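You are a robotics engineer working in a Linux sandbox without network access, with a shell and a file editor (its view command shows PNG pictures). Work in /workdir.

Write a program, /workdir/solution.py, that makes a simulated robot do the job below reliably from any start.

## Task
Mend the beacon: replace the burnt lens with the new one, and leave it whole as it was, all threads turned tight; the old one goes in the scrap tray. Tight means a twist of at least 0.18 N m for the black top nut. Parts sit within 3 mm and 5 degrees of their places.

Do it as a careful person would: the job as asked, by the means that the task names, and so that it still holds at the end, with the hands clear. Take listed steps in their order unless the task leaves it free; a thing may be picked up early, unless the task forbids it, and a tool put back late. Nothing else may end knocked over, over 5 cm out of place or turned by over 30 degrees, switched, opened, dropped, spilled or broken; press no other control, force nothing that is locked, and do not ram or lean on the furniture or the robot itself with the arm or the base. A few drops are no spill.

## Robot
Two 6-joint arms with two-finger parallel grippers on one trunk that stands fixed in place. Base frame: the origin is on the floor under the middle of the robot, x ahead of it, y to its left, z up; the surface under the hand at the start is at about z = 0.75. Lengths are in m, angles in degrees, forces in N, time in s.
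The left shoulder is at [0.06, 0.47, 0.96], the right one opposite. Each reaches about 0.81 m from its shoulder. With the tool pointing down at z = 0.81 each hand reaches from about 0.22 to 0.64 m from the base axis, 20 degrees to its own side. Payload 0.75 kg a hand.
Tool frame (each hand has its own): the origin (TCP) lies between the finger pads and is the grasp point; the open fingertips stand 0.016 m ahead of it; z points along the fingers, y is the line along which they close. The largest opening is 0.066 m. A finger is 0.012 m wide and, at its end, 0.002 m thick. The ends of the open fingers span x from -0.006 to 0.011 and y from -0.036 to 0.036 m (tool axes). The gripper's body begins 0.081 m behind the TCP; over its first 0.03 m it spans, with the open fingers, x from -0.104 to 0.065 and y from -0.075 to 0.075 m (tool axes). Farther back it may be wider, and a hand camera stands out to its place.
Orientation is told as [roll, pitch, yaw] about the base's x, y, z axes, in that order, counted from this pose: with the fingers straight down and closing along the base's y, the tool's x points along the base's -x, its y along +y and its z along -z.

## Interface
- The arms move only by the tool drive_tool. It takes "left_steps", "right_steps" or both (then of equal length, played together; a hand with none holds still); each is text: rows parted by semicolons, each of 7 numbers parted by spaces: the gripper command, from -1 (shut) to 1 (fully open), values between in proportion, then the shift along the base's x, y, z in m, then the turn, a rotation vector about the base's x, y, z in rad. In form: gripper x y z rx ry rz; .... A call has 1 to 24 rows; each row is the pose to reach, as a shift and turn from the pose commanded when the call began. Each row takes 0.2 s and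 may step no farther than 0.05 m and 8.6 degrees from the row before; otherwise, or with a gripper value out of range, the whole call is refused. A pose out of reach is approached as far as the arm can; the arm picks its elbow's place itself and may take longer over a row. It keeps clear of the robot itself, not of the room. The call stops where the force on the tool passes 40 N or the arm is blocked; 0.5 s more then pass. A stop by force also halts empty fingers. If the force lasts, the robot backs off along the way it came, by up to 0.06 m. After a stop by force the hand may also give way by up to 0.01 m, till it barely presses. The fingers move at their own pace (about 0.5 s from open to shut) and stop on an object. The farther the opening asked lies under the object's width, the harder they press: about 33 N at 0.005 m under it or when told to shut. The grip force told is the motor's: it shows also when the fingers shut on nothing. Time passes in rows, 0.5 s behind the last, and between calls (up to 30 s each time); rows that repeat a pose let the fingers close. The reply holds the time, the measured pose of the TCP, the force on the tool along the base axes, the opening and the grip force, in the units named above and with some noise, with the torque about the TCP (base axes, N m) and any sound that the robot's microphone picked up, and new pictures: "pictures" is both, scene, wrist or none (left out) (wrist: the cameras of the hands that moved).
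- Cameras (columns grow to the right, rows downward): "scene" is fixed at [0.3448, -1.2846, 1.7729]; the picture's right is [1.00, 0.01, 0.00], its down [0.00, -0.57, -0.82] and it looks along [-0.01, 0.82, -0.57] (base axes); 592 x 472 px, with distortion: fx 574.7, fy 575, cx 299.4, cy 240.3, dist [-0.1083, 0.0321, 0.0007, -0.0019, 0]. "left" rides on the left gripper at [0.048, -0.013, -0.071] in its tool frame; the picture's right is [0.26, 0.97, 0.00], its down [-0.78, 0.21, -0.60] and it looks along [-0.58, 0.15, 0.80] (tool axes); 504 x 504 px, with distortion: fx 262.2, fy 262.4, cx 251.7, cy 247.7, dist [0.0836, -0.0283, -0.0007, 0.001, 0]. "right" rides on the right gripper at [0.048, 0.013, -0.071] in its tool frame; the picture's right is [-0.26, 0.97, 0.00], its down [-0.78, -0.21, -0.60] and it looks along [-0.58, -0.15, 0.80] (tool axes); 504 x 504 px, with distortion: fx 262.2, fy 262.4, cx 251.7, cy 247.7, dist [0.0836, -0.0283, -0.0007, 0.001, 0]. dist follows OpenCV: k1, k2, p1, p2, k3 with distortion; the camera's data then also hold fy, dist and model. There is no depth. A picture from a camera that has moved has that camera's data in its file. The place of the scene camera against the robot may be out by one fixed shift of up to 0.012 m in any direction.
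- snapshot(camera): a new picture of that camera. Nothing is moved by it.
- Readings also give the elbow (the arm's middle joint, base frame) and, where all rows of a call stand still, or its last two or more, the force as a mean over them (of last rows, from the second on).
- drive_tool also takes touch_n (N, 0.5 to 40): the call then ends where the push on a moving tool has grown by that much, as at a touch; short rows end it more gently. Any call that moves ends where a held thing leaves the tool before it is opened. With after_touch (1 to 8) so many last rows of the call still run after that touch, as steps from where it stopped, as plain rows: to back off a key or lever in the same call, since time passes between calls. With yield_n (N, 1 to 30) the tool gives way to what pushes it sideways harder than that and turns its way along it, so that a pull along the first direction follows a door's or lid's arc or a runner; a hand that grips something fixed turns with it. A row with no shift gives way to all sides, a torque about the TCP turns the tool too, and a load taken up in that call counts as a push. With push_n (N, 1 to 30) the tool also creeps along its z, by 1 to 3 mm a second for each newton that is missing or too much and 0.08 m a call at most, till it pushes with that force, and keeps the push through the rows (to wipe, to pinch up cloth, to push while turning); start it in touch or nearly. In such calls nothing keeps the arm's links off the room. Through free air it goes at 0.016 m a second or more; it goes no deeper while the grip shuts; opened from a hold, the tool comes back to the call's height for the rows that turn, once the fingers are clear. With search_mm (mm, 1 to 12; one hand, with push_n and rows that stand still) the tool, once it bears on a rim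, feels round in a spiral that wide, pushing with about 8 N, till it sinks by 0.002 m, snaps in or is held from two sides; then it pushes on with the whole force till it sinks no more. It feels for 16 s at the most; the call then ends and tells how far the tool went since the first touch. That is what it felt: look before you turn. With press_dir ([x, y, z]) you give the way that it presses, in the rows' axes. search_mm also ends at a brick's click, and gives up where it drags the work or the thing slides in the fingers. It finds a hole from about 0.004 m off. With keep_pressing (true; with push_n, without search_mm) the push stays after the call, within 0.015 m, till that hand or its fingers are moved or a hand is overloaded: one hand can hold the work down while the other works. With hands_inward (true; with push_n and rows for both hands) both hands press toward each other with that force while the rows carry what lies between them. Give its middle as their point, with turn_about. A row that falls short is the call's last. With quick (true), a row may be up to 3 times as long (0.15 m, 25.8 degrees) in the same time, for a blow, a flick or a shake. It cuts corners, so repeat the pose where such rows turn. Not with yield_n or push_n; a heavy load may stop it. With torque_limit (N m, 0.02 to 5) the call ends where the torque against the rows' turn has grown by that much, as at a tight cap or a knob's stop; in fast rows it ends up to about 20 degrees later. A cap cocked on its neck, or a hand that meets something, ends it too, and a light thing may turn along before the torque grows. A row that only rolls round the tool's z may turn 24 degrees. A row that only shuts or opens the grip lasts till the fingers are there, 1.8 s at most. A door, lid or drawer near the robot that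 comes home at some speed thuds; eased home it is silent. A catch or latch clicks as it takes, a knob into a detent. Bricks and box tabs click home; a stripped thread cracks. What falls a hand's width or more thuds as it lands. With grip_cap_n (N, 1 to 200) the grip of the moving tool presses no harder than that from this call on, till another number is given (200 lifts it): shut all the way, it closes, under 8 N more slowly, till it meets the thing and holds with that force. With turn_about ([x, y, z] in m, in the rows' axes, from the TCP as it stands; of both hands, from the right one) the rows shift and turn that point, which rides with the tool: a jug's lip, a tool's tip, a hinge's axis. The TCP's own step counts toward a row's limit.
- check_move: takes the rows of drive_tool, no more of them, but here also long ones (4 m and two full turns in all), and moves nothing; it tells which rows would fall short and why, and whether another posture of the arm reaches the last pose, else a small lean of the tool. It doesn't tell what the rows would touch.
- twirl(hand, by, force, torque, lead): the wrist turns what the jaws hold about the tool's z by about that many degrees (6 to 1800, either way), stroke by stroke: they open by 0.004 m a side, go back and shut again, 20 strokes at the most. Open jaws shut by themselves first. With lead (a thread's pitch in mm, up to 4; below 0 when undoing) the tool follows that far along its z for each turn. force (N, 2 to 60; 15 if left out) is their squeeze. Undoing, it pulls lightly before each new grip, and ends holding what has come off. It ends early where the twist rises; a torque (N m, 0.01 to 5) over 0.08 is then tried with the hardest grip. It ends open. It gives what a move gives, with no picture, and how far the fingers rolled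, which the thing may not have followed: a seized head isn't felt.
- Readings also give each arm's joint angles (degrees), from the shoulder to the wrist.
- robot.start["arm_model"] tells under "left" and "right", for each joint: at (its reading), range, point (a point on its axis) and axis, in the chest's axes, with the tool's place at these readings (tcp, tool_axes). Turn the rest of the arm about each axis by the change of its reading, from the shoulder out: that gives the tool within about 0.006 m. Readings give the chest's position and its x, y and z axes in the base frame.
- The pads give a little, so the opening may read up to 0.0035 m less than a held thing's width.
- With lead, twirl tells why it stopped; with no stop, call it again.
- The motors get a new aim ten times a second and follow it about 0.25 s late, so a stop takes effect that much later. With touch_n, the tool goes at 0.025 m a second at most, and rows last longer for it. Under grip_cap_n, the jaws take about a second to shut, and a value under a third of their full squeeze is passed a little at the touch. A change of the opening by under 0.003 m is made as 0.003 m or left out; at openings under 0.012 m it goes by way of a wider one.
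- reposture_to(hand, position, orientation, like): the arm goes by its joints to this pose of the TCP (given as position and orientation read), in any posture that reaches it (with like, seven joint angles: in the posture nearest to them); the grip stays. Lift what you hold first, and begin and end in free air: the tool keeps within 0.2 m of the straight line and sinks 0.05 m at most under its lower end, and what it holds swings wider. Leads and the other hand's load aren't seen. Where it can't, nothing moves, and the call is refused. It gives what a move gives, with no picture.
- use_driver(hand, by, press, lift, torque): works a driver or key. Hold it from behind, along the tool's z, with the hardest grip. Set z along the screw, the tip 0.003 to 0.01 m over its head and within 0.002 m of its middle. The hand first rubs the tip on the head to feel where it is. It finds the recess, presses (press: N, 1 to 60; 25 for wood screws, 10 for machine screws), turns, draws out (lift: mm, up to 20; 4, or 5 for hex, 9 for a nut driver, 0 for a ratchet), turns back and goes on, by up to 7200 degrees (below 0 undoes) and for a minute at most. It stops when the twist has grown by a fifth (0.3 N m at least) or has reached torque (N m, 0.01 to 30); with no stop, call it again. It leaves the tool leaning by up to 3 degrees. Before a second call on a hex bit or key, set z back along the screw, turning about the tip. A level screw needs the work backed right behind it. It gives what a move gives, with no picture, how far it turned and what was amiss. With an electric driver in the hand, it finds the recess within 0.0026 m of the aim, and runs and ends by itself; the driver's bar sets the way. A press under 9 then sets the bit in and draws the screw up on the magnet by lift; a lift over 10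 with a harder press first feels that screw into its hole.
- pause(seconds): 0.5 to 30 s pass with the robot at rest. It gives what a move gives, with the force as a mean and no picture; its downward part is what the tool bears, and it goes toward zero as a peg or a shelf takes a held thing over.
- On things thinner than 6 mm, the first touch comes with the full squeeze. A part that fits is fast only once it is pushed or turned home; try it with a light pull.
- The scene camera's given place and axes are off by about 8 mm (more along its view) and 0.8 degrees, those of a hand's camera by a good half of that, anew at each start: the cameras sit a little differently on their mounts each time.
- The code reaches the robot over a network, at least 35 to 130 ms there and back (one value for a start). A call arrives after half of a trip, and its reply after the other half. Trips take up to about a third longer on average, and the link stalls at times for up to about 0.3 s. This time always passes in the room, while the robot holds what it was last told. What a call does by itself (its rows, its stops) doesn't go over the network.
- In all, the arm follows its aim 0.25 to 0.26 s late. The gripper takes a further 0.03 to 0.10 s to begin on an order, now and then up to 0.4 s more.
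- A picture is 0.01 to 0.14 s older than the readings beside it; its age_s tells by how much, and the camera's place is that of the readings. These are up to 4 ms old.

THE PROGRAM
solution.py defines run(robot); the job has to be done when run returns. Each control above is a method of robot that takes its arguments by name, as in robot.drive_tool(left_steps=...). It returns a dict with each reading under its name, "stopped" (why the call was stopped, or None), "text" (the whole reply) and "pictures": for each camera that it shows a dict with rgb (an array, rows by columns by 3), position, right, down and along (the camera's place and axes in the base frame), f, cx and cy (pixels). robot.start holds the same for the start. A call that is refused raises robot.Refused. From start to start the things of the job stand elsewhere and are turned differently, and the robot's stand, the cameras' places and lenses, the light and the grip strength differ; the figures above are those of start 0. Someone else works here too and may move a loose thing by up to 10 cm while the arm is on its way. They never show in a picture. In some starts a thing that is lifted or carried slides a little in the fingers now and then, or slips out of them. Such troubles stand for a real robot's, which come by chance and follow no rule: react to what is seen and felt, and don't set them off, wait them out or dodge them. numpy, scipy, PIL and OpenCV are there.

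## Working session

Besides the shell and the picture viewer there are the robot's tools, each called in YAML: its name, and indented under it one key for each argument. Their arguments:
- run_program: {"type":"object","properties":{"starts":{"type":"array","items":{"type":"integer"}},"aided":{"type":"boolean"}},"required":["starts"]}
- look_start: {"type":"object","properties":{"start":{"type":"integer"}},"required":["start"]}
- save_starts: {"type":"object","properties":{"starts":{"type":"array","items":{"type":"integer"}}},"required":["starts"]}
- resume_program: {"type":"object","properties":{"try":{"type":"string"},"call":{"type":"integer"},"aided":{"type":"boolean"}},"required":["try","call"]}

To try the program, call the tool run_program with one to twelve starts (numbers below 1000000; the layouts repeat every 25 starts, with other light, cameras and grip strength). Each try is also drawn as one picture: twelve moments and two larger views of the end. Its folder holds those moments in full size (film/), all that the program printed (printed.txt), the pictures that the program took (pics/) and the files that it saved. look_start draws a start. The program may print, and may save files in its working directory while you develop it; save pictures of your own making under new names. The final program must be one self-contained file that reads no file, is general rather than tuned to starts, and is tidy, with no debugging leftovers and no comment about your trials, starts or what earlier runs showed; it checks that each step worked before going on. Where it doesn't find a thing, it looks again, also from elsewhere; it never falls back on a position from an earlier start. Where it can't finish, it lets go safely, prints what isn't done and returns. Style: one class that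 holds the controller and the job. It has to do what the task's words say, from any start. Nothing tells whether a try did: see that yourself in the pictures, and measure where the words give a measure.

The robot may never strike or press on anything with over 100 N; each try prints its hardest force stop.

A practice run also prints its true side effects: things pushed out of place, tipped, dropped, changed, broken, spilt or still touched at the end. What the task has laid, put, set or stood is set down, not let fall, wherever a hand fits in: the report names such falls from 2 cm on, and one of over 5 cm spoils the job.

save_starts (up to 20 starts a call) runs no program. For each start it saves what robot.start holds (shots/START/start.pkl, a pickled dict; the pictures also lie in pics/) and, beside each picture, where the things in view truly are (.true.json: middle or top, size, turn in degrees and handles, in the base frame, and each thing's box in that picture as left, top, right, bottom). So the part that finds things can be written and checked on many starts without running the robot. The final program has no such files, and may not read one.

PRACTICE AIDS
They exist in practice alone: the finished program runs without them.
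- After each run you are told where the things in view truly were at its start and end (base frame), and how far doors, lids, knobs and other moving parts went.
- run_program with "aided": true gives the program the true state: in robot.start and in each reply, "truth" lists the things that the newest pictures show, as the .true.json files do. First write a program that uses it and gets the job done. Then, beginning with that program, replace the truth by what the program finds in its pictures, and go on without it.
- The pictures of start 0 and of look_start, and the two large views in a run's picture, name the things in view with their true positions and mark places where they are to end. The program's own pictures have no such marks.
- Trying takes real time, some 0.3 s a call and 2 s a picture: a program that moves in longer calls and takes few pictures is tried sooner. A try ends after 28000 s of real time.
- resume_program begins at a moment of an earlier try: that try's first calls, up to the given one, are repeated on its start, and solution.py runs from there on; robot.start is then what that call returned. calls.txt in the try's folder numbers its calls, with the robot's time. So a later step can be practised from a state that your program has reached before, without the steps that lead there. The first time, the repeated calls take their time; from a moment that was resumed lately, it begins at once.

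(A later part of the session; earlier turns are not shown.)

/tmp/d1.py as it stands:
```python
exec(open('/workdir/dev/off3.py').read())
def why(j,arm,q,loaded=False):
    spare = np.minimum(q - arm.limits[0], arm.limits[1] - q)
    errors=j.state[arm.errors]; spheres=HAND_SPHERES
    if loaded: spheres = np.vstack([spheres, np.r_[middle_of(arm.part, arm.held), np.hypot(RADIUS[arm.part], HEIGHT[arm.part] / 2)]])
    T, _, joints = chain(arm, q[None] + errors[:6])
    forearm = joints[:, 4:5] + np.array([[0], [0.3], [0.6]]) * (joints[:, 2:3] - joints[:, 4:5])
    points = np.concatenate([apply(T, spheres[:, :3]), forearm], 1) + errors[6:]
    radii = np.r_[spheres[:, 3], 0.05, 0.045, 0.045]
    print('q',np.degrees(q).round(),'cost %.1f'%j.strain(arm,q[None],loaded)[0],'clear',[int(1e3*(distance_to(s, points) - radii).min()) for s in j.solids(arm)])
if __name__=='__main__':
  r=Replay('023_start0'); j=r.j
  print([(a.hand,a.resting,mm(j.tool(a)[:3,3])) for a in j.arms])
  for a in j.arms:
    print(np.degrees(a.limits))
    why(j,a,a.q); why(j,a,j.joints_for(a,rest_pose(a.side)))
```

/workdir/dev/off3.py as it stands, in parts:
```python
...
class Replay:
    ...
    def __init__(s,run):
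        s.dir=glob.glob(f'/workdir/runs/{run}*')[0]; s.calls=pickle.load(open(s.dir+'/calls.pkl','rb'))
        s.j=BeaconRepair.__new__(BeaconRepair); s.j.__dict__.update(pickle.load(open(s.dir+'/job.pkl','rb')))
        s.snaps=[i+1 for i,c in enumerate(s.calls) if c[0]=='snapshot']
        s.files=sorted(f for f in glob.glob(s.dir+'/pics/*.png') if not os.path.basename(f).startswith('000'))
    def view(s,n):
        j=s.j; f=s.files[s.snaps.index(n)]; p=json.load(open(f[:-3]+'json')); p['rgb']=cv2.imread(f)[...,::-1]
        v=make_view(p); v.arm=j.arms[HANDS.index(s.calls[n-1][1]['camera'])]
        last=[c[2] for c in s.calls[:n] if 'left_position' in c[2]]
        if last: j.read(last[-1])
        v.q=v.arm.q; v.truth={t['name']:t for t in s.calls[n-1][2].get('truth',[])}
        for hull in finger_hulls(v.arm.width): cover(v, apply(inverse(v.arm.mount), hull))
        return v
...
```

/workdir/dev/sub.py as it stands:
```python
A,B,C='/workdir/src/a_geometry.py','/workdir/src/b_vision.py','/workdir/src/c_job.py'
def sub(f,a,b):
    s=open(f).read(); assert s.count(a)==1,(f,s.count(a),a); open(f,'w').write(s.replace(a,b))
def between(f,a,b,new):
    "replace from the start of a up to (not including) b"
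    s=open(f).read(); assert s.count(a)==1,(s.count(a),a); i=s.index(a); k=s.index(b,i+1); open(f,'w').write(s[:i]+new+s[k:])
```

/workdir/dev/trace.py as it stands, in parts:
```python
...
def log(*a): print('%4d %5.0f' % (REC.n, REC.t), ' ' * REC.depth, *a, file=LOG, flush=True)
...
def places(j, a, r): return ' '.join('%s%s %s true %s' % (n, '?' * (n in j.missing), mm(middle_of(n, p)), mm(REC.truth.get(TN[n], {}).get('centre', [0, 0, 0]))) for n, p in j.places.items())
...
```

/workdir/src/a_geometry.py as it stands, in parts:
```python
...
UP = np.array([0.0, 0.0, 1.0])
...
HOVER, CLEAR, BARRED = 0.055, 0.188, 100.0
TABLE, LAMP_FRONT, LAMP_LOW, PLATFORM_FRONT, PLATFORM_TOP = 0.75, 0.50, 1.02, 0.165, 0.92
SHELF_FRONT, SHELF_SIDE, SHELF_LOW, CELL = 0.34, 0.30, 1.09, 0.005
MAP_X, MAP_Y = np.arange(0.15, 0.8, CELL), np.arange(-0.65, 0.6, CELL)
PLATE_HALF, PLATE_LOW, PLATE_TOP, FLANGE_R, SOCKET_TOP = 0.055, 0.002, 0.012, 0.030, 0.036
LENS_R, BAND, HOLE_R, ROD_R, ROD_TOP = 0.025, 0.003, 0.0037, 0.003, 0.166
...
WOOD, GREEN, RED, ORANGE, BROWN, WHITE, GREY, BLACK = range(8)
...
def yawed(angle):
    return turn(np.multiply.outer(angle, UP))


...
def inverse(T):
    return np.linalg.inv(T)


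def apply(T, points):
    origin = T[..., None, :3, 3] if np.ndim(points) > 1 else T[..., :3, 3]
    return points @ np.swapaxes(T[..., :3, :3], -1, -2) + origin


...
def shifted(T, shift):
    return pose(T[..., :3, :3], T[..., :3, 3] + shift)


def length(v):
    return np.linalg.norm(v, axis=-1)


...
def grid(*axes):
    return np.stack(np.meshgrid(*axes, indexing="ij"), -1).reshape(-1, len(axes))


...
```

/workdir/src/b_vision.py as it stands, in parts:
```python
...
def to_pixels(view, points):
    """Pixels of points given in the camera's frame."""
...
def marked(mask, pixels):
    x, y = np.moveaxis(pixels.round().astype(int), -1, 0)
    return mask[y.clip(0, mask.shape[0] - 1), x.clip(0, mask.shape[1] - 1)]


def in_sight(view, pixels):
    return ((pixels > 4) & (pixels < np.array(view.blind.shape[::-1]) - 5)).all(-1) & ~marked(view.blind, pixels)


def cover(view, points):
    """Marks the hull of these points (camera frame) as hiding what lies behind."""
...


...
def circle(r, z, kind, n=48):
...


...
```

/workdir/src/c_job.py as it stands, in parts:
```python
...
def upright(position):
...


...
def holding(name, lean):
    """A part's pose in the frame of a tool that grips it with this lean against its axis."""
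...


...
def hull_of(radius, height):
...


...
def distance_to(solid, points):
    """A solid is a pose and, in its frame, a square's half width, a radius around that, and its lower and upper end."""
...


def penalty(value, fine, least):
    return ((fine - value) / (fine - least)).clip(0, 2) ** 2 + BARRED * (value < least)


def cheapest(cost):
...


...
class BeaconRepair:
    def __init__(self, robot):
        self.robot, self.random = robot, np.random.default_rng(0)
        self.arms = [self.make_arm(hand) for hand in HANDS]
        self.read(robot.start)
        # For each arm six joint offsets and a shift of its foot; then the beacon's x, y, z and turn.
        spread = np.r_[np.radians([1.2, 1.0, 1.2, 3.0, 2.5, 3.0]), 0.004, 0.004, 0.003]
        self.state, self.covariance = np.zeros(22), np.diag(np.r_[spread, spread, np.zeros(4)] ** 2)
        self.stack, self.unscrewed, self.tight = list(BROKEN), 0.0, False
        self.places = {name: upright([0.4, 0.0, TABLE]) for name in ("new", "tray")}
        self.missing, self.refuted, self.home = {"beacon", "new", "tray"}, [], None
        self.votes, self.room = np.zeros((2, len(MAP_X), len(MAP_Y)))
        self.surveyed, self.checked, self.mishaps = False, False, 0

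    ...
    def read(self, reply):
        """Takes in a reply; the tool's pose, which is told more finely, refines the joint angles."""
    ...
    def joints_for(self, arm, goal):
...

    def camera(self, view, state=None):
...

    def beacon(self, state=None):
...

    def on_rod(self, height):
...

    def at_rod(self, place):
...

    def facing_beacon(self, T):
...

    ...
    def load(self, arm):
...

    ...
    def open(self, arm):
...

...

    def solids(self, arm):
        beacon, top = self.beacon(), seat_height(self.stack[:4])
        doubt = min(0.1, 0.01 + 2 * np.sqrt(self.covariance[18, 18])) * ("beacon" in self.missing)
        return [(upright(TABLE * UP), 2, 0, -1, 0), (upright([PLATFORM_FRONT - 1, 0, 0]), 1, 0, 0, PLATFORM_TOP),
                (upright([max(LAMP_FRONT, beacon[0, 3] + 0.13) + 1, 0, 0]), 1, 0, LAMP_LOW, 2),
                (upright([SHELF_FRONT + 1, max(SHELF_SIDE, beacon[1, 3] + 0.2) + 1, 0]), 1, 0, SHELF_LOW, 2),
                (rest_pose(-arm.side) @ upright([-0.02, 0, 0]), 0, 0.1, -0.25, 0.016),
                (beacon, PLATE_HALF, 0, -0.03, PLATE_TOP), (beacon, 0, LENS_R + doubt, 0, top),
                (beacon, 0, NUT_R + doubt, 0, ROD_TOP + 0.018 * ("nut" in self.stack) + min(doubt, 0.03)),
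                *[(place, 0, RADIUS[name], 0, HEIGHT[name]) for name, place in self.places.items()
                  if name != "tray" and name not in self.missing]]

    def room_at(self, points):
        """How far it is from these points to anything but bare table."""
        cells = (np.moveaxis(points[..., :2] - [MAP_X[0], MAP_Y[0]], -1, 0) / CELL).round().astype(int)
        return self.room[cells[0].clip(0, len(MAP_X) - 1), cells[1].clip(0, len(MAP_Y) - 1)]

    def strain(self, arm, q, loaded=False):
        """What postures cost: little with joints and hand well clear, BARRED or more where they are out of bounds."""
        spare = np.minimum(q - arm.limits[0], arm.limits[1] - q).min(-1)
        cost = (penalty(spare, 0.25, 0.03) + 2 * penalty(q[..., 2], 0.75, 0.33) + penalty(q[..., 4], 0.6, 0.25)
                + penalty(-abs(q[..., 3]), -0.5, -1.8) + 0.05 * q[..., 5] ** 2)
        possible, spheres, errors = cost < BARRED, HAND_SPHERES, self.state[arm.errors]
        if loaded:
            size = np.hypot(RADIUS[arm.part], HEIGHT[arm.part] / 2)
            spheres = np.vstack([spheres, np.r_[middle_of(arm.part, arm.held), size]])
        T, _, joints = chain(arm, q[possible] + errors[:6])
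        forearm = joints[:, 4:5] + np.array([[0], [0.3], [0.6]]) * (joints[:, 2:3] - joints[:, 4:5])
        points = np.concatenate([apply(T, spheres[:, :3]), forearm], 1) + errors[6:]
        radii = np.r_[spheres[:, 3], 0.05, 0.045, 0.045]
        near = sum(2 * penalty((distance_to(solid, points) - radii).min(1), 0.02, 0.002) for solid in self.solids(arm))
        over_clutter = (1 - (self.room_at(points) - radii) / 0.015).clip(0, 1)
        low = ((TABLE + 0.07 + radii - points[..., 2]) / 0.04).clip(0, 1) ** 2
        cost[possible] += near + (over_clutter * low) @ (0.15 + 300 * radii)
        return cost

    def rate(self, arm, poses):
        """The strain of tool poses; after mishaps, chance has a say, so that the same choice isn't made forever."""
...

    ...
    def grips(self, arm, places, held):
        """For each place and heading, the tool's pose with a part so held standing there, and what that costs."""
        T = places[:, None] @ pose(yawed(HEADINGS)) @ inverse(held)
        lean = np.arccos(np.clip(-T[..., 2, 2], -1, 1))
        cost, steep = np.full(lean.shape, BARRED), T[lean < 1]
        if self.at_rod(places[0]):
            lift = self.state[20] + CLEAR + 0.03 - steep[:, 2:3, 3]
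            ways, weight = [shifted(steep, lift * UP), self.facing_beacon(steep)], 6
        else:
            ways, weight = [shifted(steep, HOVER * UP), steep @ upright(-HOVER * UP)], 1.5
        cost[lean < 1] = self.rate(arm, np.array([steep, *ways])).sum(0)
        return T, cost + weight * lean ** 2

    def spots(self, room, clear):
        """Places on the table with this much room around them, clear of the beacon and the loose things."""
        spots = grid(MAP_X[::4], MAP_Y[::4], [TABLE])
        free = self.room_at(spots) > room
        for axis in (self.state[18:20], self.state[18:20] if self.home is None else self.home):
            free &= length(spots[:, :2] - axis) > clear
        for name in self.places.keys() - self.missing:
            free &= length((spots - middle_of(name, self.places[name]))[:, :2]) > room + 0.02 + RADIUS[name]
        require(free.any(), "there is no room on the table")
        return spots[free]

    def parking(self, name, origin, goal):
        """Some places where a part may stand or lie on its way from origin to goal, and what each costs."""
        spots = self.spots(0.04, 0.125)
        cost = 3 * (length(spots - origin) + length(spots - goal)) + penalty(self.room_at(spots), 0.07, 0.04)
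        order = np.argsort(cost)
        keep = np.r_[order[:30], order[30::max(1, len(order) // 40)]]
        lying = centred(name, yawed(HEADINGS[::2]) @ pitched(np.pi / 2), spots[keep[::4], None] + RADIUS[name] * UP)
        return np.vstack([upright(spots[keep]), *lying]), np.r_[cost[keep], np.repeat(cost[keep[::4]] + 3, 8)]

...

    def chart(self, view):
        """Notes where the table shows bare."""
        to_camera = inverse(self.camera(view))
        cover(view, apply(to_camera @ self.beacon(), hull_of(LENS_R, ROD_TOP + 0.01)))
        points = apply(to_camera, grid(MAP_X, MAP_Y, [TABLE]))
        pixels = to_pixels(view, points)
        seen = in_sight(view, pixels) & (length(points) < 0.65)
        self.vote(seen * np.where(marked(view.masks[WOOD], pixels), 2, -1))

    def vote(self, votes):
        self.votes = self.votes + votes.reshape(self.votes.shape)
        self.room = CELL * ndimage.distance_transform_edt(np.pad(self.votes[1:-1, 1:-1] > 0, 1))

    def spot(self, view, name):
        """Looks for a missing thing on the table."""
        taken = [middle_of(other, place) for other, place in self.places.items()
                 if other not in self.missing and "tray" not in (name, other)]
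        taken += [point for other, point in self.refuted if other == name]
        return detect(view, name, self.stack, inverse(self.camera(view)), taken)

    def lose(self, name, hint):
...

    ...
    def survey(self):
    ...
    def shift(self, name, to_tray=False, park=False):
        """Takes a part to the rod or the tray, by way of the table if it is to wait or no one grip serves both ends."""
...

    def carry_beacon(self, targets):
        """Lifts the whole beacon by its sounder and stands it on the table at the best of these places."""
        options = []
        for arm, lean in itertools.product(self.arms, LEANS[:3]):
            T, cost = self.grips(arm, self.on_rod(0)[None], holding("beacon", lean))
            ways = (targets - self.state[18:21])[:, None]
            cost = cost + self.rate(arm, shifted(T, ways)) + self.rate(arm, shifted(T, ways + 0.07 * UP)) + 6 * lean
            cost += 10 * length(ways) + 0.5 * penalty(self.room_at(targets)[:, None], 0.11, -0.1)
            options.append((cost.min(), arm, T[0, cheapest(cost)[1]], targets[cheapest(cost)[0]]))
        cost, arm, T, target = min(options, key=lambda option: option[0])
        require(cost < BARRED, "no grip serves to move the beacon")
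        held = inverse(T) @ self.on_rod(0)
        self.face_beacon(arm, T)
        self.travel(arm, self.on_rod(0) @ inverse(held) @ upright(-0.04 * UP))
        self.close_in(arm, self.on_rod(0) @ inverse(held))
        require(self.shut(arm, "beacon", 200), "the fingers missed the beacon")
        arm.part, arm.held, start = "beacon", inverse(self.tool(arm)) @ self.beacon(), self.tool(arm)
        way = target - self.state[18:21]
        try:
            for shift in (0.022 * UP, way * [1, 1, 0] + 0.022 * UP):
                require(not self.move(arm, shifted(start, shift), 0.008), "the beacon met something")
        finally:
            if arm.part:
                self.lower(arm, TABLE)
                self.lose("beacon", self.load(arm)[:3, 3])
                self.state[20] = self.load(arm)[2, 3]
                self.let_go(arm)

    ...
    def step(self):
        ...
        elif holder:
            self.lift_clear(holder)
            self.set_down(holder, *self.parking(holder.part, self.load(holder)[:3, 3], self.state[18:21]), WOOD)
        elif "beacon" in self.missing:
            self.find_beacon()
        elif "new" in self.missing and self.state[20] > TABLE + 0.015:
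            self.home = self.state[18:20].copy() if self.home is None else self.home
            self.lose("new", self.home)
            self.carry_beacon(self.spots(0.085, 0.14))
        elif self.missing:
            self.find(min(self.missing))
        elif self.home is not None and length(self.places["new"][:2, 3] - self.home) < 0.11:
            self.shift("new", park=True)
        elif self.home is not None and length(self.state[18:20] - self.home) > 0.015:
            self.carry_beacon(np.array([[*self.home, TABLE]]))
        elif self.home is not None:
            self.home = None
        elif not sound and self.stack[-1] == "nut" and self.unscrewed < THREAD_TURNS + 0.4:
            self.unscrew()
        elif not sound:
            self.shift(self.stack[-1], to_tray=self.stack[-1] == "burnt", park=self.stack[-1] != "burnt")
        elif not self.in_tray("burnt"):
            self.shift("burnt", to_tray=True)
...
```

View /workdir/v/m.jpg

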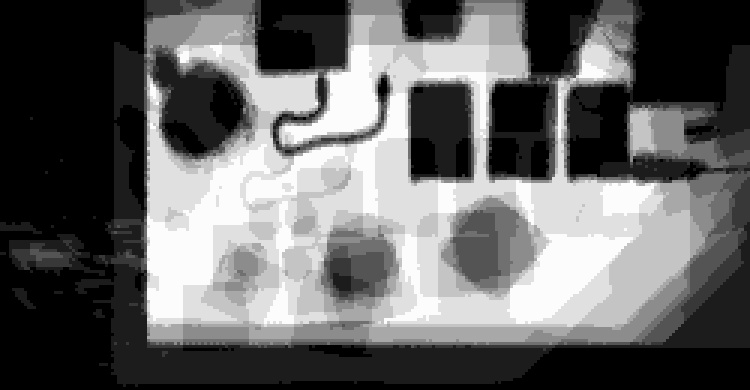

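```bash
cd /workdir && sed -i "s/if arm.part: s.log\[-1\]+='>'+hl(s.tool(arm))/if arm.part: s.log.append('>'+hl(s.tool(arm)))/" dev/mock.py && python - <<'E'
exec(open('/workdir/dev/sub.py').read())
sub('/workdir/dev/mock.py',"for k,o in s.obs.items(): s.clear[k]=min(s.clear.get(k,1),(distance_to(o,P)-r)[:,(r>0)|(k!='dish')].min())","""for k,o in s.obs.items():
            d=(distance_to(o,P)-r)+1*((r==0)&(k=='dish')); s.clear[k]=min(s.clear.get(k,1),d.min())
            if d.min()<.005: s.log.append('~%s%d#%d%s'%(k,d.min()*1e3,cheapest(d)[1],hl(T[cheapest(d)[0]])))""")
E
V=1 python dev/mock.py 1 22 14 13 18 23; cat > /tmp/d3.py <<'E'
exec(open('/workdir/dev/mock.py').read().split("if __name__")[0]); exec(open('/tmp/d1.py').read().split("\n",1)[1].split("if __name__")[0])
for n in (10,12):
    j=Mock(n,0); j.survey(); j.home=j.state[18:20].copy(); j.lose('new',j.home); t=j.spots(.085,.14); print(n,t[:,:2]*1e3)
    for arm in j.arms:
        T,c=j.grips(arm,j.on_rod(0)[None],holding('beacon',0)); print(c); why(j,arm,j.joints_for(arm,T[0,c.argmin()])); why(j,arm,j.joints_for(arm,shifted(T[0,c.argmin()],t[0]-j.state[18:21]+.07*UP)))
E
python /tmp/d3.py
```

```text
22 ok picks 8 rows 1559 cpu 7 {'post': -17, 'hook': 8} ['strokes l 135 l0', 'strokes l 135 l0'] {}
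1 ok picks 9 rows 2385 cpu 10 {} ['strokes l 135 l0', 'strokes l 135 l0'] {}
    ~post-17#42(355,289 h0 l1) strokes l 135 l0 nut:l(267,67 h-67 l0) >(390,30 h-45 l0) sounder:l(267,65 h-67 l0) >(411,108 h-44 l0) red:l(267,65 h-67 l0) >(270,228 h-67 l0) burnt:r(267,67 h67 l10) >(258,-130 h90 l10) new:l(303,146 h71 l14) >(271,66 h0 l15) red:l(270,228 h-67 l0) >(267,65 h-67 l0) sounder:l(411,108 h-44 l0) >(267,65 h-67 l0) nut:l(390,30 h-44 l0) >(266,66 h-67 l0) strokes l 135 l0
14 ok picks 8 rows 1552 cpu 7 {'dish': -6} ['strokes l 135 l0', 'strokes l 135 l0'] {}
    >(389,-410 h45 l20) new:r(357,44 h66 l10) >(390,-89 h44 l9) >(357,35 h45 l10) strokes l 135 l0 nut:l(356,34 h-45 l0) >(350,170 h-22 l0) sounder:l(357,34 h-45 l10) >(450,129 h-22 l9) red:r(356,33 h67 l19) >(469,-50 h44 l20) burnt:r(356,33 h67 l19) >(354,-248 h89 l20) new:r(388,-90 h22 l20) >(356,33 h67 l19) red:r(469,-50 h44 l20) >(356,33 h67 l19) sounder:l(450,129 h-22 l9) >(357,34 h-45 l9) nut:l(350,170 h-22 l0) >(357,34 h-45 l0) strokes l 135 l0
13 ok picks 8 rows 1565 cpu 7 {'drives': 12} ['strokes l 135 l0', 'strokes l 135 l0'] {}
    strokes l 135 l0 nut:l(307,8 h-67 l0) >(410,90 h-44 l0) sounder:l(307,6 h-67 l0) >(391,168 h-45 l0) red:r(307,8 h67 l10) >(450,-29 h44 l10) burnt:r(307,8 h67 l10) >(342,-146 h44 l9) new:l(305,186 h-38 l0) >(307,6 h-67 l0) red:r(450,-29 h44 l9) >(307,8 h67 l10) sounder:l(391,168 h-44 l0) >(307,6 h-67 l0) nut:l(410,90 h-44 l0) >(306,8 h-67 l0) strokes l 135 l0
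23 ok picks 9 rows 1620 cpu 7 {} ['strokes l 135 l0', 'strokes l 135 l0'] {}
    strokes l 135 l0 nut:l(287,132 h-45 l0) >(410,90 h-45 l0) sounder:l(288,130 h-45 l0) >(411,169 h-22 l0) red:l(288,130 h-45 l0) >(331,248 h-45 l0) burnt:l(287,131 h-45 l10) >(286,-61 h-67 l9) new:l(626,112 h4 l49) ~dish-6#52(625,112 h4 l49) ~dish-5#52(626,112 h4 l49) >(286,137 h-90 l50) red:l(331,248 h-44 l0) >(288,130 h-45 l0) sounder:l(411,169 h-22 l0) >(288,130 h-45 l0) nut:l(410,90 h-44 l0) >(286,131 h-45 l0) strokes l 135 l0
18 ok picks 9 rows 1841 cpu 9 {} ['strokes l 135 l0', 'strokes l 135 l0'] {}
    strokes l 135 l0 nut:l(382,96 h-67 l0) >(310,-29 h-67 l0) sounder:l(382,94 h-67 l0) >(291,228 h-45 l0) red:l(382,94 h-67 l0) >(271,348 h-45 l0) burnt:r(379,93 h45 l35) >(321,-169 h-67 l35) new:l(497,255 h133 l48) >(236,23 h-44 l20) new:r(235,24 h135 l35) >(381,87 h-89 l55) red:l(271,348 h-44 l0) >(382,94 h-67 l0) sounder:l(291,228 h-45 l0) >(382,94 h-67 l0) nut:l(310,-29 h-67 l0) >(381,96 h-67 l0) strokes l 135 l0
    strokes l 135 l0 nut:l(486,125 h-22 l9) >(428,11 h-45 l10) sounder:l(488,124 h-22 l9) >(370,189 h-45 l10) red:l(488,124 h-22 l9) >(350,89 h-45 l9) burnt:l(488,124 h-22 l9) >(350,-30 h-45 l10) burnt:r(351,-28 h44 l0) >(387,-147 h44 l0) new:l(466,216 h-164 l29) >(482,122 h-157 l30) red:l(350,89 h-45 l9) >(488,124 h-22 l9) sounder:l(370,189 h-45 l10) >(488,124 h-22 l9) nut:l(428,11 h-45 l9) >(486,125 h-22 l9) strokes l 135 l0
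10 [[ 290. -450.]
 [ 290. -430.]
 [ 290. -410.]
 [ 290. -390.]
 [ 290. -370.]
 [ 290. -350.]
 [ 290. -330.]
 [ 290. -310.]
 [ 290. -290.]
 [ 290. -270.]
 [ 310. -470.]
 [ 310. -450.]
 [ 310. -430.]
 [ 310. -410.]
 [ 310. -390.]
 [ 310. -370.]
 [ 310. -350.]
 [ 310. -330.]
 [ 310. -310.]
 [ 310. -290.]
 [ 310. -270.]
 [ 330. -470.]
 [ 330. -450.]
 [ 330. -430.]
 [ 330. -410.]
 [ 330. -390.]
 [ 330. -370.]
 [ 330. -350.]
 [ 330. -330.]
 [ 330. -310.]
 [ 330. -290.]
 [ 350. -490.]
 [ 350. -470.]
 [ 350. -450.]
 [ 350. -430.]
 [ 350. -410.]
 [ 350. -390.]
 [ 350. -370.]
 [ 350. -350.]
 [ 350. -330.]
 [ 350. -310.]
 [ 350. -290.]
 [ 370. -510.]
 [ 370. -490.]
 [ 370. -470.]
 [ 370. -450.]
 [ 370. -430.]
 [ 370. -410.]
 [ 370. -390.]
 [ 370. -370.]
 [ 370. -350.]
 [ 370. -330.]
 [ 370. -310.]
 [ 370. -290.]
 [ 390. -450.]
 [ 390. -430.]
 [ 390. -410.]
 [ 390. -390.]
 [ 390. -370.]
 [ 390. -350.]
 [ 390. -330.]
 [ 450.   30.]
 [ 450.   50.]]
[[  1.   1.   1.   1.   2.   2. 308.   2.   2.   1.   1.   1.   1.   1.   1.   1.]]
q [-47.  28.  81.   0.  71.  -2.] cost 0.9 clear [164, 135, 33, 85, 280, 122, 8, 19]
q [-76.  78.   0.   0. 102. -31.] cost 307.4 clear [124, 0, 180, 297, 44, 211, 171, 167]
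[[621. 621. 621. 621. 621. 621. 621. 621. 621. 621. 622. 927. 622. 621. 621. 621.]]
q [ 65.  76.   0.   0. 104.  -2.] cost 207.2 clear [138, 78, 93, 195, 63, 100, 49, 22]
q [  5. -10. 118.   0.  72. -62.] cost 0.1 clear [203, 95, 107, 690, 544, 498, 486, 491]
12 [[ 290. -410.]
 [ 290. -390.]
 [ 290. -370.]
 [ 290. -350.]
 [ 290. -330.]
 [ 290. -310.]
 [ 290. -290.]
 [ 290. -270.]
 [ 290. -250.]
 [ 290. -230.]
 [ 290. -210.]
 [ 290. -190.]
 [ 290. -170.]
 [ 310. -410.]
 [ 310. -390.]
 [ 310. -370.]
 [ 310. -350.]
 [ 310. -330.]
 [ 310. -310.]
 [ 310. -290.]
 [ 310. -270.]
 [ 310. -250.]
 [ 310. -230.]
 [ 310. -210.]
 [ 310. -190.]
 [ 310. -170.]
 [ 330. -430.]
 [ 330. -410.]
 [ 330. -390.]
 [ 330. -370.]
 [ 330. -350.]
 [ 330. -330.]
 [ 330. -310.]
 [ 330. -290.]
 [ 330. -270.]
 [ 330. -250.]
 [ 330. -230.]
 [ 330. -210.]
 [ 330. -190.]
 [ 350. -450.]
 [ 350. -430.]
 [ 350. -410.]
 [ 350. -390.]
 [ 350. -370.]
 [ 350. -350.]
 [ 350. -330.]
 [ 350. -310.]
 [ 350. -290.]
 [ 350. -270.]
 [ 350. -250.]
 [ 350. -230.]
 [ 350. -210.]
 [ 350. -190.]
 [ 370. -470.]
 [ 370. -450.]
 [ 370. -430.]
 [ 370. -410.]
 [ 370. -390.]
 [ 370. -370.]
 [ 370. -350.]
 [ 370. -330.]
 [ 370. -310.]
 [ 370. -290.]
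 [ 370. -270.]
 [ 370. -250.]
 [ 370. -230.]
 [ 370. -210.]
 [ 370. -190.]
 [ 390. -410.]
 [ 390. -390.]
 [ 390. -370.]
 [ 390. -350.]
 [ 390. -330.]
 [ 390. -290.]
 [ 390. -270.]
 [ 390. -230.]
 [ 390. -210.]
 [ 390. -190.]
 [ 390. -170.]]
[[  1.   3.   2.   1.   2.   2. 307.   2.   2.   1.   1.   1.   1.   1.   2.   2.]]
q [-41.  30.  78.   0.  72.  26.] cost 0.9 clear [164, 166, 27, 73, 304, 122, 8, 19]
q [-75.  77.   0.   0. 103.  -8.] cost 207.3 clear [130, 0, 209, 315, 39, 241, 211, 210]
[[621. 621. 621. 621. 621. 621. 621. 621. 621. 622. 622. 926. 622. 621. 621. 621.]]
q [ 63.  77.   0.   0. 103.  -4.] cost 207.3 clear [130, 94, 93, 224, 81, 111, 51, 36]
q [ 15.  -9. 117.   0.  72. -52.] cost 0.0 clear [203, 95, 127, 675, 504, 499, 479, 484]
```

```bash
cd /workdir && python - <<'E'
exec(open('/workdir/dev/sub.py').read())
between(C,'''        if self.at_rod(places[0]):''','''    def spots(self''','''        if self.at_rod(places[0]):
            lift = self.state[20] + CLEAR + 0.03 - steep[:, 2:3, 3]
            ways, askew = [shifted(steep, lift * UP), self.facing_beacon(steep)], 6 * lean ** 2 + 15 * lean ** 4
        else:
            ways, askew = [shifted(steep, HOVER * UP), steep @ upright(-HOVER * UP)], 1.5 * lean ** 2
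        cost[lean < 1] = self.rate(arm, np.array([steep, *ways])).sum(0)
        return T, cost + askew

''')
sub(C,'''                (upright([SHELF_FRONT + 1, max(SHELF_SIDE, beacon[1, 3] + 0.2) + 1, 0]), 1, 0, SHELF_LOW, 2),
''','''                (upright([HOOK_FRONT + 1, shelf + 1, 0]), 1, 0, HOOK_LOW, 2),
                (upright([SHELF_FRONT + 1, shelf + 1, 0]), 1, 0, 0, 2),
''')
sub(C,'''        return [(upright(TABLE * UP), 2, 0, -1, 0),''','''        shelf = MAP_Y[np.argmax((MAP_Y > 0.25) & ((self.room > 0).sum(0) < 10))] + 0.04
        return [(upright(TABLE * UP), 2, 0, -1, 0),''')
sub(C,'''    def solids(self, arm):
''','''    def solids(self, arm):
        """What the hand keeps clear of. A lamp hangs over the back of the table and a shelf stands at its left end."""
''')
sub(A,'SHELF_FRONT, SHELF_SIDE, SHELF_LOW, CELL = 0.34, 0.30, 1.09, 0.005','SHELF_FRONT, HOOK_FRONT, HOOK_LOW, CELL = 0.42, 0.34, 1.09, 0.005')
sub(C,'''    def parking(self, name''','''    def berths(self):
        """Places where the beacon can stand aside."""
        self.vote(100 * (distance_to((self.beacon(), PLATE_HALF, 0.02, -1, 1), grid(MAP_X, MAP_Y, [TABLE])) == 0))
        spots = self.spots(0.06, 0.12)
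        plate = grid(*[np.linspace(-PLATE_HALF, PLATE_HALF, 7)] * 2, [0]) @ yawed(-self.state[21])
        return spots, penalty(self.room_at(spots[:, None] + plate).min(1), 0.025, 0.004)

    def parking(self, name''')
sub(C,'self.carry_beacon(self.spots(0.085, 0.14))','self.carry_beacon(*self.berths())')
sub(C,'self.carry_beacon(np.array([[*self.home, TABLE]]))','self.carry_beacon(np.array([[*self.home, TABLE]]), np.zeros(1))')
sub(C,'def carry_beacon(self, targets):','def carry_beacon(self, targets, costs):')
sub(C,'''            cost += 10 * length(ways) + 0.5 * penalty(self.room_at(targets)[:, None], 0.11, -0.1)
''','''            cost += 10 * length(ways) + 2 * costs[:, None]
''')
E
V=1 python dev/mock.py 1 10 12 14 18 23 15 | cut -c1-520
```

```text
10 ok picks 9 rows 2134 cpu 13 {} ['strokes l 135 l0', 'strokes l 135 l0'] {}
1 ok picks 9 rows 2428 cpu 13 {} ['strokes l 135 l0', 'strokes l 135 l0'] {}
    >(370,168 h-67 l0) new:l(361,43 h0 l14) >(466,86 h-135 l14) >(357,33 h-67 l0) strokes l 135 l0 nut:l(356,34 h-45 l0) >(370,170 h-22 l0) sounder:l(358,33 h-45 l0) >(292,150 h0 l0) red:r(357,35 h67 l10) >(450,-49 h44 l9) burnt:r(357,35 h67 l10) >(354,-246 h67 l10) new:l(470,90 h22 l9) >(357,34 h-45 l9) red:r(450,-49 h44 l9) >(357,35 h67 l10) sounder:l(292,150 h0 l0) >(358,33 h-45 l0) nut:l(370,170 h-22 l0) >(356,35 h-45 l0) strokes l 135 l0
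14 ok picks 9 rows 1635 cpu 11 {'dish': -6} ['strokes l 135 l0', 'strokes l 135 l0'] {}
    >(291,48 h-45 l0) new:l(352,167 h-36 l0) >(291,268 h-45 l0) >(349,155 h-45 l0) strokes l 135 l0 nut:l(348,156 h-45 l0) >(350,30 h-67 l0) sounder:l(349,155 h-45 l0) >(411,269 h-22 l0) red:l(349,155 h-45 l0) >(270,48 h-67 l0) burnt:l(347,158 h-67 l19) >(356,-107 h-67 l19) new:l(292,270 h0 l0) >(349,155 h-45 l0) red:l(270,48 h-67 l0) >(349,155 h-45 l0) sounder:l(411,269 h-22 l0) >(349,155 h-45 l0) nut:l(350,30 h-67 l0) >(347,157 h-45 l0) strokes l 135 l0
12 ok picks 9 rows 2242 cpu 13 {} ['strokes l 135 l0', 'strokes l 135 l0'] {}
    >(290,248 h-67 l0) new:l(389,173 h-34 l0) >(411,309 h-22 l0) >(389,180 h-89 l0) strokes l 135 l0 nut:l(389,182 h-67 l0) >(270,130 h-67 l0) sounder:l(390,180 h-67 l0) >(269,228 h-90 l0) red:l(390,180 h-67 l0) >(311,308 h-45 l0) burnt:l(390,180 h-67 l0) >(348,-10 h-67 l0) new:l(411,309 h-22 l0) >(390,180 h-67 l0) red:l(311,308 h-45 l0) >(390,180 h-67 l0) sounder:l(269,228 h-90 l0) >(390,180 h-67 l0) nut:l(270,130 h-67 l0) >(389,182 h-67 l0) strokes l 135 l0
23 ok picks 9 rows 1634 cpu 9 {} ['strokes l 135 l0', 'strokes l 135 l0'] {}
    strokes l 135 l0 nut:l(287,132 h-45 l0) >(410,90 h-45 l0) sounder:l(288,130 h-45 l0) >(411,169 h-22 l0) red:l(288,130 h-45 l0) >(331,248 h-45 l0) burnt:l(287,131 h-45 l10) >(286,-61 h-67 l9) new:l(626,112 h4 l49) ~dish-6#52(625,112 h4 l49) ~dish-5#52(626,112 h4 l49) ~dish0#52(430,15 h-90 l49) ~dish-3#52(430,15 h-90 l49) >(430,15 h-90 l49) ~dish-3#52(430,15 h-90 l49) ~dish-6#52(430,23 h-90 l49) new:l(430,9 h-44 l9) >(287,131 h-45 l9) red:l(331,248 h-44 l0) >(288,130 h-45 l0) sounder:l(411,169 h-22 l0) >(288,130 
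18 ok picks 10 rows 1805 cpu 12 {'post': 5} ['strokes l 135 l0', 'strokes l 135 l0'] {}
    strokes l 135 l0 nut:l(486,126 h-45 l10) >(428,11 h-45 l10) sounder:l(488,124 h-45 l10) >(370,189 h-45 l9) red:l(488,124 h-45 l10) >(570,229 h-22 l9) burnt:l(488,124 h-45 l10) >(350,-30 h-45 l9) burnt:r(351,-28 h44 l0) >(387,-147 h45 l0) new:l(471,219 h-74 l19) >(487,125 h-44 l19) red:l(570,229 h-22 l9) >(488,124 h-45 l10) sounder:l(370,189 h-45 l9) >(488,124 h-45 l10) nut:l(428,11 h-45 l9) >(486,126 h-45 l10) strokes l 135 l0
15 ok picks 8 rows 1740 cpu 8 {} ['strokes l 135 l0', 'strokes l 135 l0'] {}
    strokes l 135 l0 nut:l(393,241 h-45 l10) >(488,330 h-22 l9) sounder:l(395,239 h-45 l10) >(490,130 h0 l9) red:l(394,240 h-45 l19) >(528,50 h-22 l19) burnt:l(395,238 h-67 l0) >(398,36 h-45 l0) new:l(603,183 h23 l43) >(392,234 h67 l50) red:l(528,50 h-22 l19) >(394,240 h-45 l19) sounder:l(490,130 h0 l9) >(395,239 h-45 l10) nut:l(488,330 h-22 l9) >(393,241 h-44 l9) strokes l 135 l0
    strokes l 135 l0 nut:l(382,96 h-67 l0) >(390,230 h-22 l0) sounder:l(382,94 h-67 l0) >(270,-11 h-67 l0) red:l(382,94 h-67 l0) >(311,228 h-45 l0) burnt:l(382,95 h-45 l10) >(370,-30 h-90 l9) burnt:r(371,-29 h22 l0) >(324,-171 h44 l0) new:l(500,261 h133 l40) >(270,304 h89 l49) new:l(271,309 h-22 l0) >(382,94 h-67 l0) red:l(311,228 h-45 l0) >(382,94 h-67 l0) sounder:l(270,-11 h-67 l0) >(382,94 h-67 l0) nut:l(390,230 h-22 l0) >(381,95 h-67 l0) strokes l 135 l0
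```

```bash
cd /workdir && cat > /tmp/ch.py <<'E'
exec(open('/workdir/dev/off3.py').read())
dish,_=pickle.load(open('dev/static.pkl','rb')); rows=[]
for run in ['023_start0','023_start1','023_start15','023_start9','023_start14']:
    r=Replay(run); j=r.j; s=int(run.split('start')[1]); views=[r.view(n) for n in r.snaps if n<=31][:12]; ims=[]
    for h in (0,0.04):
        j.votes=j.votes*0
        for v in views:
            tc=inverse(j.camera(v)); cover(v, apply(tc @ j.beacon(), hull_of(LENS_R, ROD_TOP + 0.01)))
            P=apply(tc,grid(MAP_X,MAP_Y,[TABLE,TABLE+h])).reshape(-1,2,3); px=to_pixels(v,P)
            seen=in_sight(v,px).all(1)&(length(P[:,0])<.65); w=marked(v.masks[WOOD],px)
            j.vote(seen*np.where(w.all(1),2,np.where(w[:,0],-0.5,-1)))
        im=np.dstack([np.where(j.room>.04,255,np.where(j.room>0,140,0))]*3).astype(np.uint8)
        im=cv2.resize(im[::-1,::-1],None,fx=2.4,fy=2.4,interpolation=0); d=dish[s]
        cv2.circle(im,(int((.5975-d[1])*480),int((.7975-d[0])*480)),36,(0,0,255),1); ims.append(im[40:])
    rows.append(np.hstack(ims))
cv2.imwrite('v/m.jpg',np.vstack(rows))
E
python /tmp/ch.py
```

```text
(no output)
```

View /workdir/v/m.jpg

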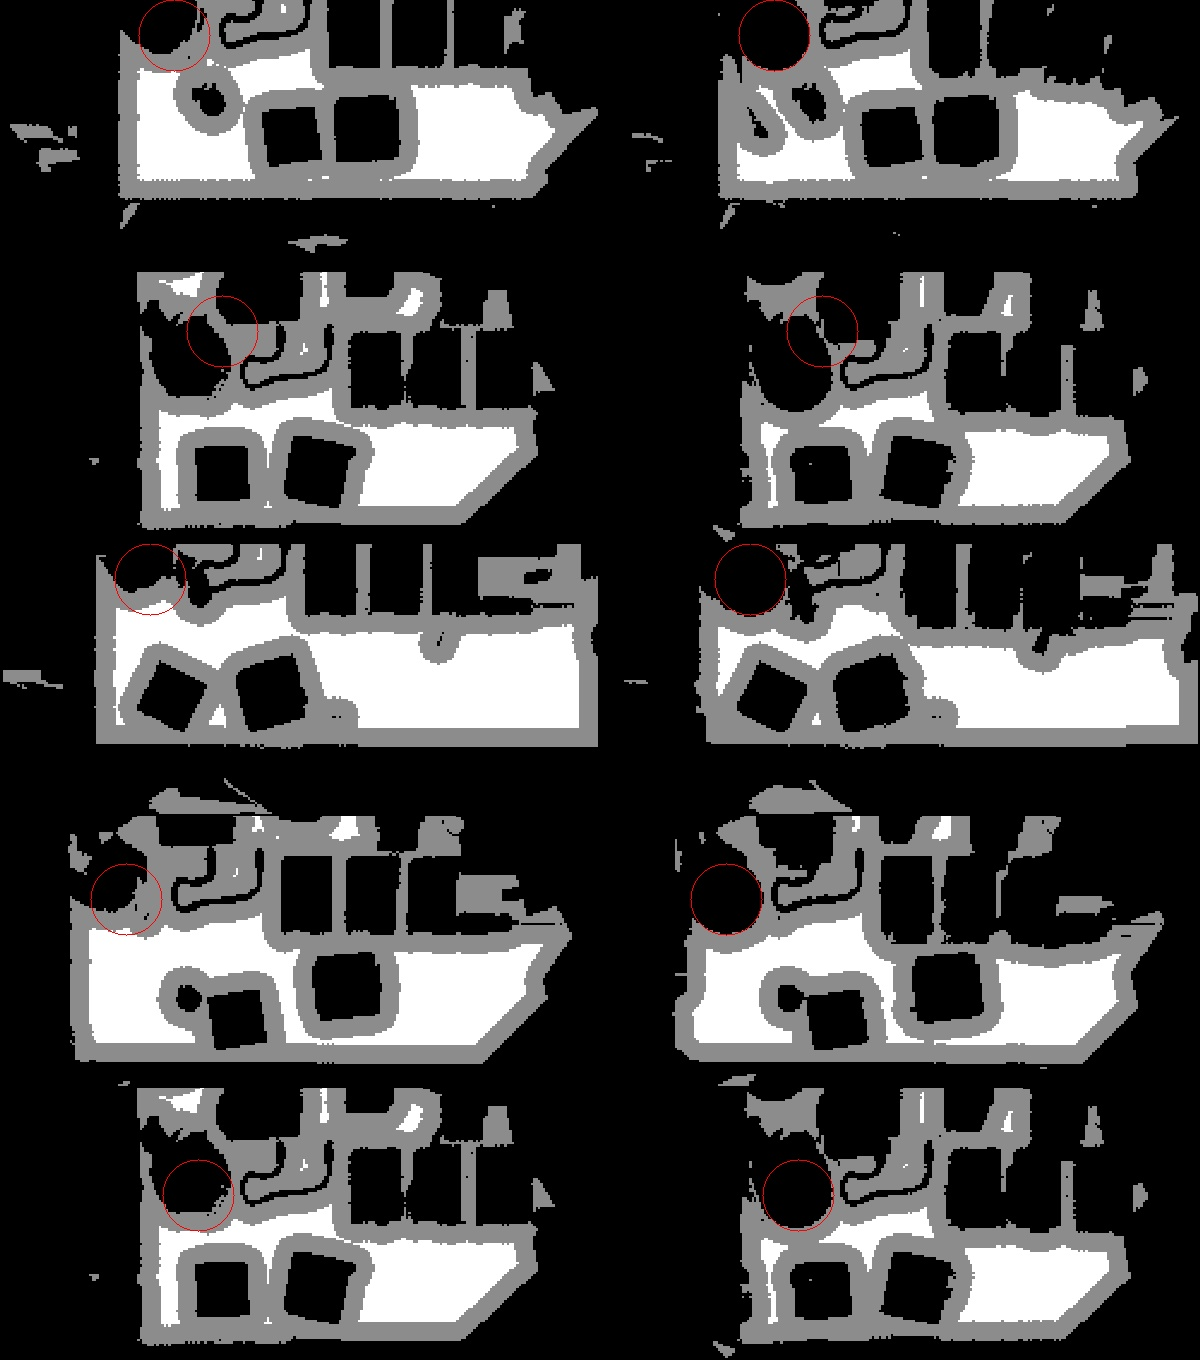

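```bash
cd /workdir && python - <<'E'
exec(open('/workdir/dev/sub.py').read())
between(C,'''    def chart(self, view):''','''    def spot(self''','''    def chart(self, view):
        """Notes where the table shows bare. Shiny walls mirror the wood, so it has to show past the air above, too."""
        to_camera = inverse(self.camera(view))
        cover(view, apply(to_camera @ self.beacon(), hull_of(LENS_R, ROD_TOP + 0.01)))
        points = apply(to_camera, grid([0], MAP_X, MAP_Y, [TABLE, TABLE + 0.04])[:, 1:]).reshape(-1, 2, 3)
        pixels = to_pixels(view, points)
        seen, wood = in_sight(view, pixels).all(1) & (length(points[:, 0]) < 0.65), marked(view.masks[WOOD], pixels)
        self.vote(seen * np.select([wood.all(1), wood[:, 0]], [2, -0.5], -1))

    def vote(self, votes):
        """Updates how far each cell is from anything but bare table (room), and from anything bulky (space)."""
        self.votes = self.votes + votes.reshape(self.votes.shape)
        bare = np.pad(self.votes[1:-1, 1:-1] > 0, 1)
        low = ndimage.binary_closing(bare, iterations=2)
        low[:np.argmax(bare.sum(1) > 60) + 3] = True
        self.room, self.space = (CELL * ndimage.distance_transform_edt(free) for free in (bare, low))

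''')
sub(C,'grid([0], MAP_X, MAP_Y, [TABLE, TABLE + 0.04])[:, 1:]','grid(MAP_X, MAP_Y, [TABLE, TABLE + 0.04])')
between(C,'''    def room_at(self''','''    def strain(''','')
sub(C,'''def penalty(''','''def cell(points):
    x, y = (np.moveaxis(points[..., :2] - [MAP_X[0], MAP_Y[0]], -1, 0) / CELL).round().astype(int)
    return x.clip(0, len(MAP_X) - 1), y.clip(0, len(MAP_Y) - 1)


def penalty(''')
sub(C,'(self.room_at(points) - radii)','(self.space[cell(points)] - radii)')
sub(C,'self.room_at(spots) > room','self.room[cell(spots)] > room')
sub(C,'self.room_at(spots[:, None] + plate)','self.room[cell(spots[:, None] + plate)]')
sub(C,'penalty(self.room_at(spots), 0.07','penalty(self.room[cell(spots)], 0.07')
sub(C,'self.votes, self.room = np.zeros((2,','self.votes, self.room, self.space = np.zeros((3,')
sub('/workdir/dev/mock.py','s.room_at(G)','s.room[cell(G)]')
sub('/workdir/dev/mock.py',"s.static=ndimage.shift(STATIC*1.,np.round((DISH[n]-[.565,.235])/CELL),order=0).ravel()>0","s.static=(ndimage.shift(STATIC*1.,np.round((DISH[n]-[.565,.235])/CELL),order=0).ravel()>0)&(length(G-DISH[n])>.078)")
sub('/workdir/dev/off3.py',"f'/workdir/runs/{run}*'","f'/workdir/runs/{run}'")
E
V=1 python dev/mock.py 14 15 18 | cut -c1-620;  time python dev/mock.py $(for i in $(seq 0 24); do echo $i:1 $i:3; done) | cut -c1-260
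```

```text
15 ok picks 8 rows 1744 cpu 8 {} ['strokes l 135 l0', 'strokes l 135 l0'] {}
14 ok picks 9 rows 1720 cpu 10 {'dish': -6} ['strokes l 135 l0', 'strokes l 135 l0'] {}
    strokes l 135 l0 nut:l(393,241 h-45 l10) >(488,330 h-22 l9) sounder:l(395,239 h-45 l10) >(490,130 h0 l9) red:l(394,240 h-45 l19) >(528,50 h-22 l19) burnt:l(395,238 h-67 l0) >(398,36 h-45 l0) new:l(603,183 h23 l43) >(392,234 h67 l50) red:l(528,50 h-22 l19) >(394,240 h-45 l19) sounder:l(490,130 h0 l9) >(395,239 h-45 l10) nut:l(488,330 h-22 l9) >(393,241 h-44 l9) strokes l 135 l0
18 ok picks 10 rows 1855 cpu 12 {'post': 5} ['strokes l 135 l0', 'strokes l 135 l0'] {}
    strokes l 135 l0 nut:l(287,132 h-45 l0) >(410,50 h-45 l0) sounder:l(288,130 h-45 l0) >(351,248 h-45 l0) red:l(290,128 h-45 l14) >(234,250 h0 l15) burnt:l(287,131 h-45 l10) >(286,-61 h-67 l9) new:l(626,112 h4 l49) ~dish-6#52(625,112 h4 l49) ~dish-5#52(626,112 h4 l49) >(412,-44 h-112 l50) new:l(409,-49 h-45 l19) >(286,133 h-67 l20) red:l(234,250 h0 l15) >(290,128 h-45 l15) sounder:l(351,248 h-45 l0) >(288,130 h-45 l0) nut:l(410,50 h-45 l0) >(287,131 h-45 l0) strokes l 135 l0
    strokes l 135 l0 nut:l(382,96 h-67 l0) >(310,-29 h-67 l0) sounder:l(382,94 h-67 l0) >(291,228 h-45 l0) red:l(382,94 h-67 l0) >(331,309 h-22 l0) burnt:l(382,94 h-67 l0) >(252,70 h0 l0) burnt:r(253,66 h-45 l14) >(326,-169 h44 l15) new:l(500,261 h133 l40) >(250,124 h89 l49) new:l(252,130 h0 l0) >(382,94 h-67 l0) red:l(331,309 h-22 l0) >(382,94 h-67 l0) sounder:l(291,228 h-45 l0) >(382,94 h-67 l0) nut:l(310,-29 h-67 l0) >(381,96 h-67 l0) strokes l 135 l0
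0:3 ok picks 11 rows 2033 cpu 12 {} ['strokes r 63 l20', 'DROP90'] {}
0:1 FAIL picks 5 rows 993 cpu 27 {} ['strokes l 72 l20', 'DROP90'] {'!no grip serves to move the new lens@shift': 20}
1:1 ok picks 11 rows 2664 cpu 16 {} ['strokes l 135 l0', 'DROP90'] {}
2:1 ok picks 8 rows 1555 cpu 9 {} ['strokes l 135 l0', 'DROP90'] {}
1:3 ok picks 12 rows 2897 cpu 17 {} ['strokes l 135 l0', 'DROP90'] {}
2:3 ok picks 12 rows 2090 cpu 14 {} ['strokes l 135 l0', 'DROP180'] {}
3:1 ok picks 11 rows 1987 cpu 11 {} ['strokes l 135 l0', 'DROP90'] {}
3:3 ok picks 9 rows 1760 cpu 10 {} ['strokes l 135 l0', 'DROP90'] {}
4:1 ok picks 9 rows 1788 cpu 10 {'drives': 2} ['strokes l 135 l0', 'DROP90'] {}
4:3 ok picks 8 rows 1589 cpu 9 {} ['strokes l 135 l0', 'DROP0'] {}
5:1 ok picks 9 rows 1752 cpu 10 {} ['strokes l 135 l0', 'DROP90'] {}
5:3 ok picks 12 rows 2171 cpu 11 {} ['strokes l 72 l7', 'DROP180'] {}
6:1 ok picks 11 rows 2173 cpu 13 {} ['strokes r 135 l0', 'DROP180'] {}
6:3 ok picks 11 rows 2146 cpu 13 {} ['strokes r 135 l0', 'DROP180'] {}
7:1 ok picks 11 rows 1873 cpu 13 {} ['strokes r 72 l12', 'DROP90'] {}
7:3 ok picks 11 rows 1903 cpu 11 {'drives': 9} ['strokes r 72 l20', 'DROP0'] {}
8:1 ok picks 10 rows 1722 cpu 11 {} ['strokes r 135 l0', 'DROP90'] {}
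8:3 ok picks 10 rows 1743 cpu 10 {} ['strokes r 135 l0', 'DROP90'] {}
9:1 ok picks 9 rows 1818 cpu 11 {'drives': 6} ['strokes l 135 l0', 'DROP90'] {}
9:3 ok picks 11 rows 1909 cpu 12 {} ['strokes l 135 l0', 'DROP90'] {}
10:1 ok picks 10 rows 2219 cpu 14 {} ['strokes l 135 l0', 'DROP0'] {}
10:3 ok picks 10 rows 2341 cpu 13 {'dish': 9} ['DROP90', 'strokes l 135 l0'] {}
11:1 ok picks 9 rows 1706 cpu 9 {} ['strokes l 135 l0', 'DROP90'] {}
11:3 ok picks 10 rows 1940 cpu 13 {} ['strokes l 135 l0', 'DROP180'] {}
12:1 FAIL picks 8 rows 1910 cpu 20 {} ['strokes l 135 l0', 'DROP0'] {'!no grip serves to move the sounder@shift': 20}
12:3 ok picks 13 rows 2702 cpu 19 {'drives': 11} ['strokes l 135 l0', 'DROP90'] {}
13:1 ok picks 11 rows 2046 cpu 11 {} ['strokes l 135 l0', 'DROP180'] {}
13:3 ok picks 10 rows 2001 cpu 11 {} ['strokes l 135 l0', 'DROP90'] {}
14:1 ok picks 12 rows 2286 cpu 14 {'dish': -6} ['strokes l 135 l0', 'DROP180'] {}
15:1 ok picks 11 rows 2125 cpu 11 {} ['strokes l 135 l0', 'DROP90'] {}
15:3 ok picks 9 rows 1815 cpu 8 {} ['strokes l 135 l0', 'DROP0'] {}
16:1 ok picks 9 rows 1658 cpu 7 {'drives': 2} ['strokes r 135 l0', 'DROP0'] {}
14:3 FAIL picks 5 rows 985 cpu 39 {'dish': -6} ['strokes l 135 l0', 'DROP90'] {'!no grip serves to move the new lens@shift': 20}
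16:3 ok picks 9 rows 1771 cpu 8 {} ['strokes r 135 l0', 'DROP90'] {}
17:1 ok picks 8 rows 1615 cpu 8 {} ['strokes r 135 l0', 'DROP0'] {}
17:3 ok picks 8 rows 1520 cpu 7 {} ['strokes r 135 l0', 'DROP0'] {}
18:1 ok picks 13 rows 2237 cpu 16 {'post': 5} ['strokes l 135 l0', 'DROP90'] {}
18:3 FAIL picks 7 rows 1323 cpu 35 {'post': 5} ['strokes l 135 l0', 'DROP90'] {'!no grip serves to move the red lens@shift': 20}
19:3 ok picks 9 rows 1662 cpu 9 {} ['strokes l 135 l0', 'DROP90'] {}
19:1 FAIL picks 5 rows 942 cpu 33 {} ['strokes l 135 l0', 'DROP90'] {'!no grip serves to move the new lens@shift': 20}
20:1 ok picks 8 rows 1748 cpu 9 {} ['strokes l 135 l0', 'DROP90'] {}
21:1 ok picks 9 rows 1726 cpu 7 {} ['strokes l 135 l0', 'DROP0'] {}
20:3 ok picks 10 rows 1948 cpu 13 {} ['strokes l 135 l0', 'DROP90'] {}
21:3 ok picks 9 rows 1809 cpu 8 {} ['strokes l 135 l0', 'DROP90'] {}
22:1 ok picks 12 rows 2217 cpu 12 {'post': -17, 'hook': 8, 'dish': -19} ['strokes l 135 l0', 'DROP180'] {}
22:3 ok picks 9 rows 1727 cpu 10 {'post': -17, 'hook': 8} ['strokes l 135 l0', 'DROP0'] {}
23:1 ok picks 10 rows 1769 cpu 9 {} ['strokes l 135 l0', 'DROP0'] {}
23:3 ok picks 11 rows 1938 cpu 10 {} ['strokes l 135 l0', 'DROP90'] {}
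24:1 ok picks 9 rows 1664 cpu 9 {} ['strokes l 135 l0', 'DROP90'] {}
24:3 FAIL picks 5 rows 904 cpu 31 {} ['strokes l 135 l0', 'DROP90'] {'!no grip serves to move the new lens@shift': 20}
real	5m49.978s
user	9m42.888s
sys	1m24.587s
```

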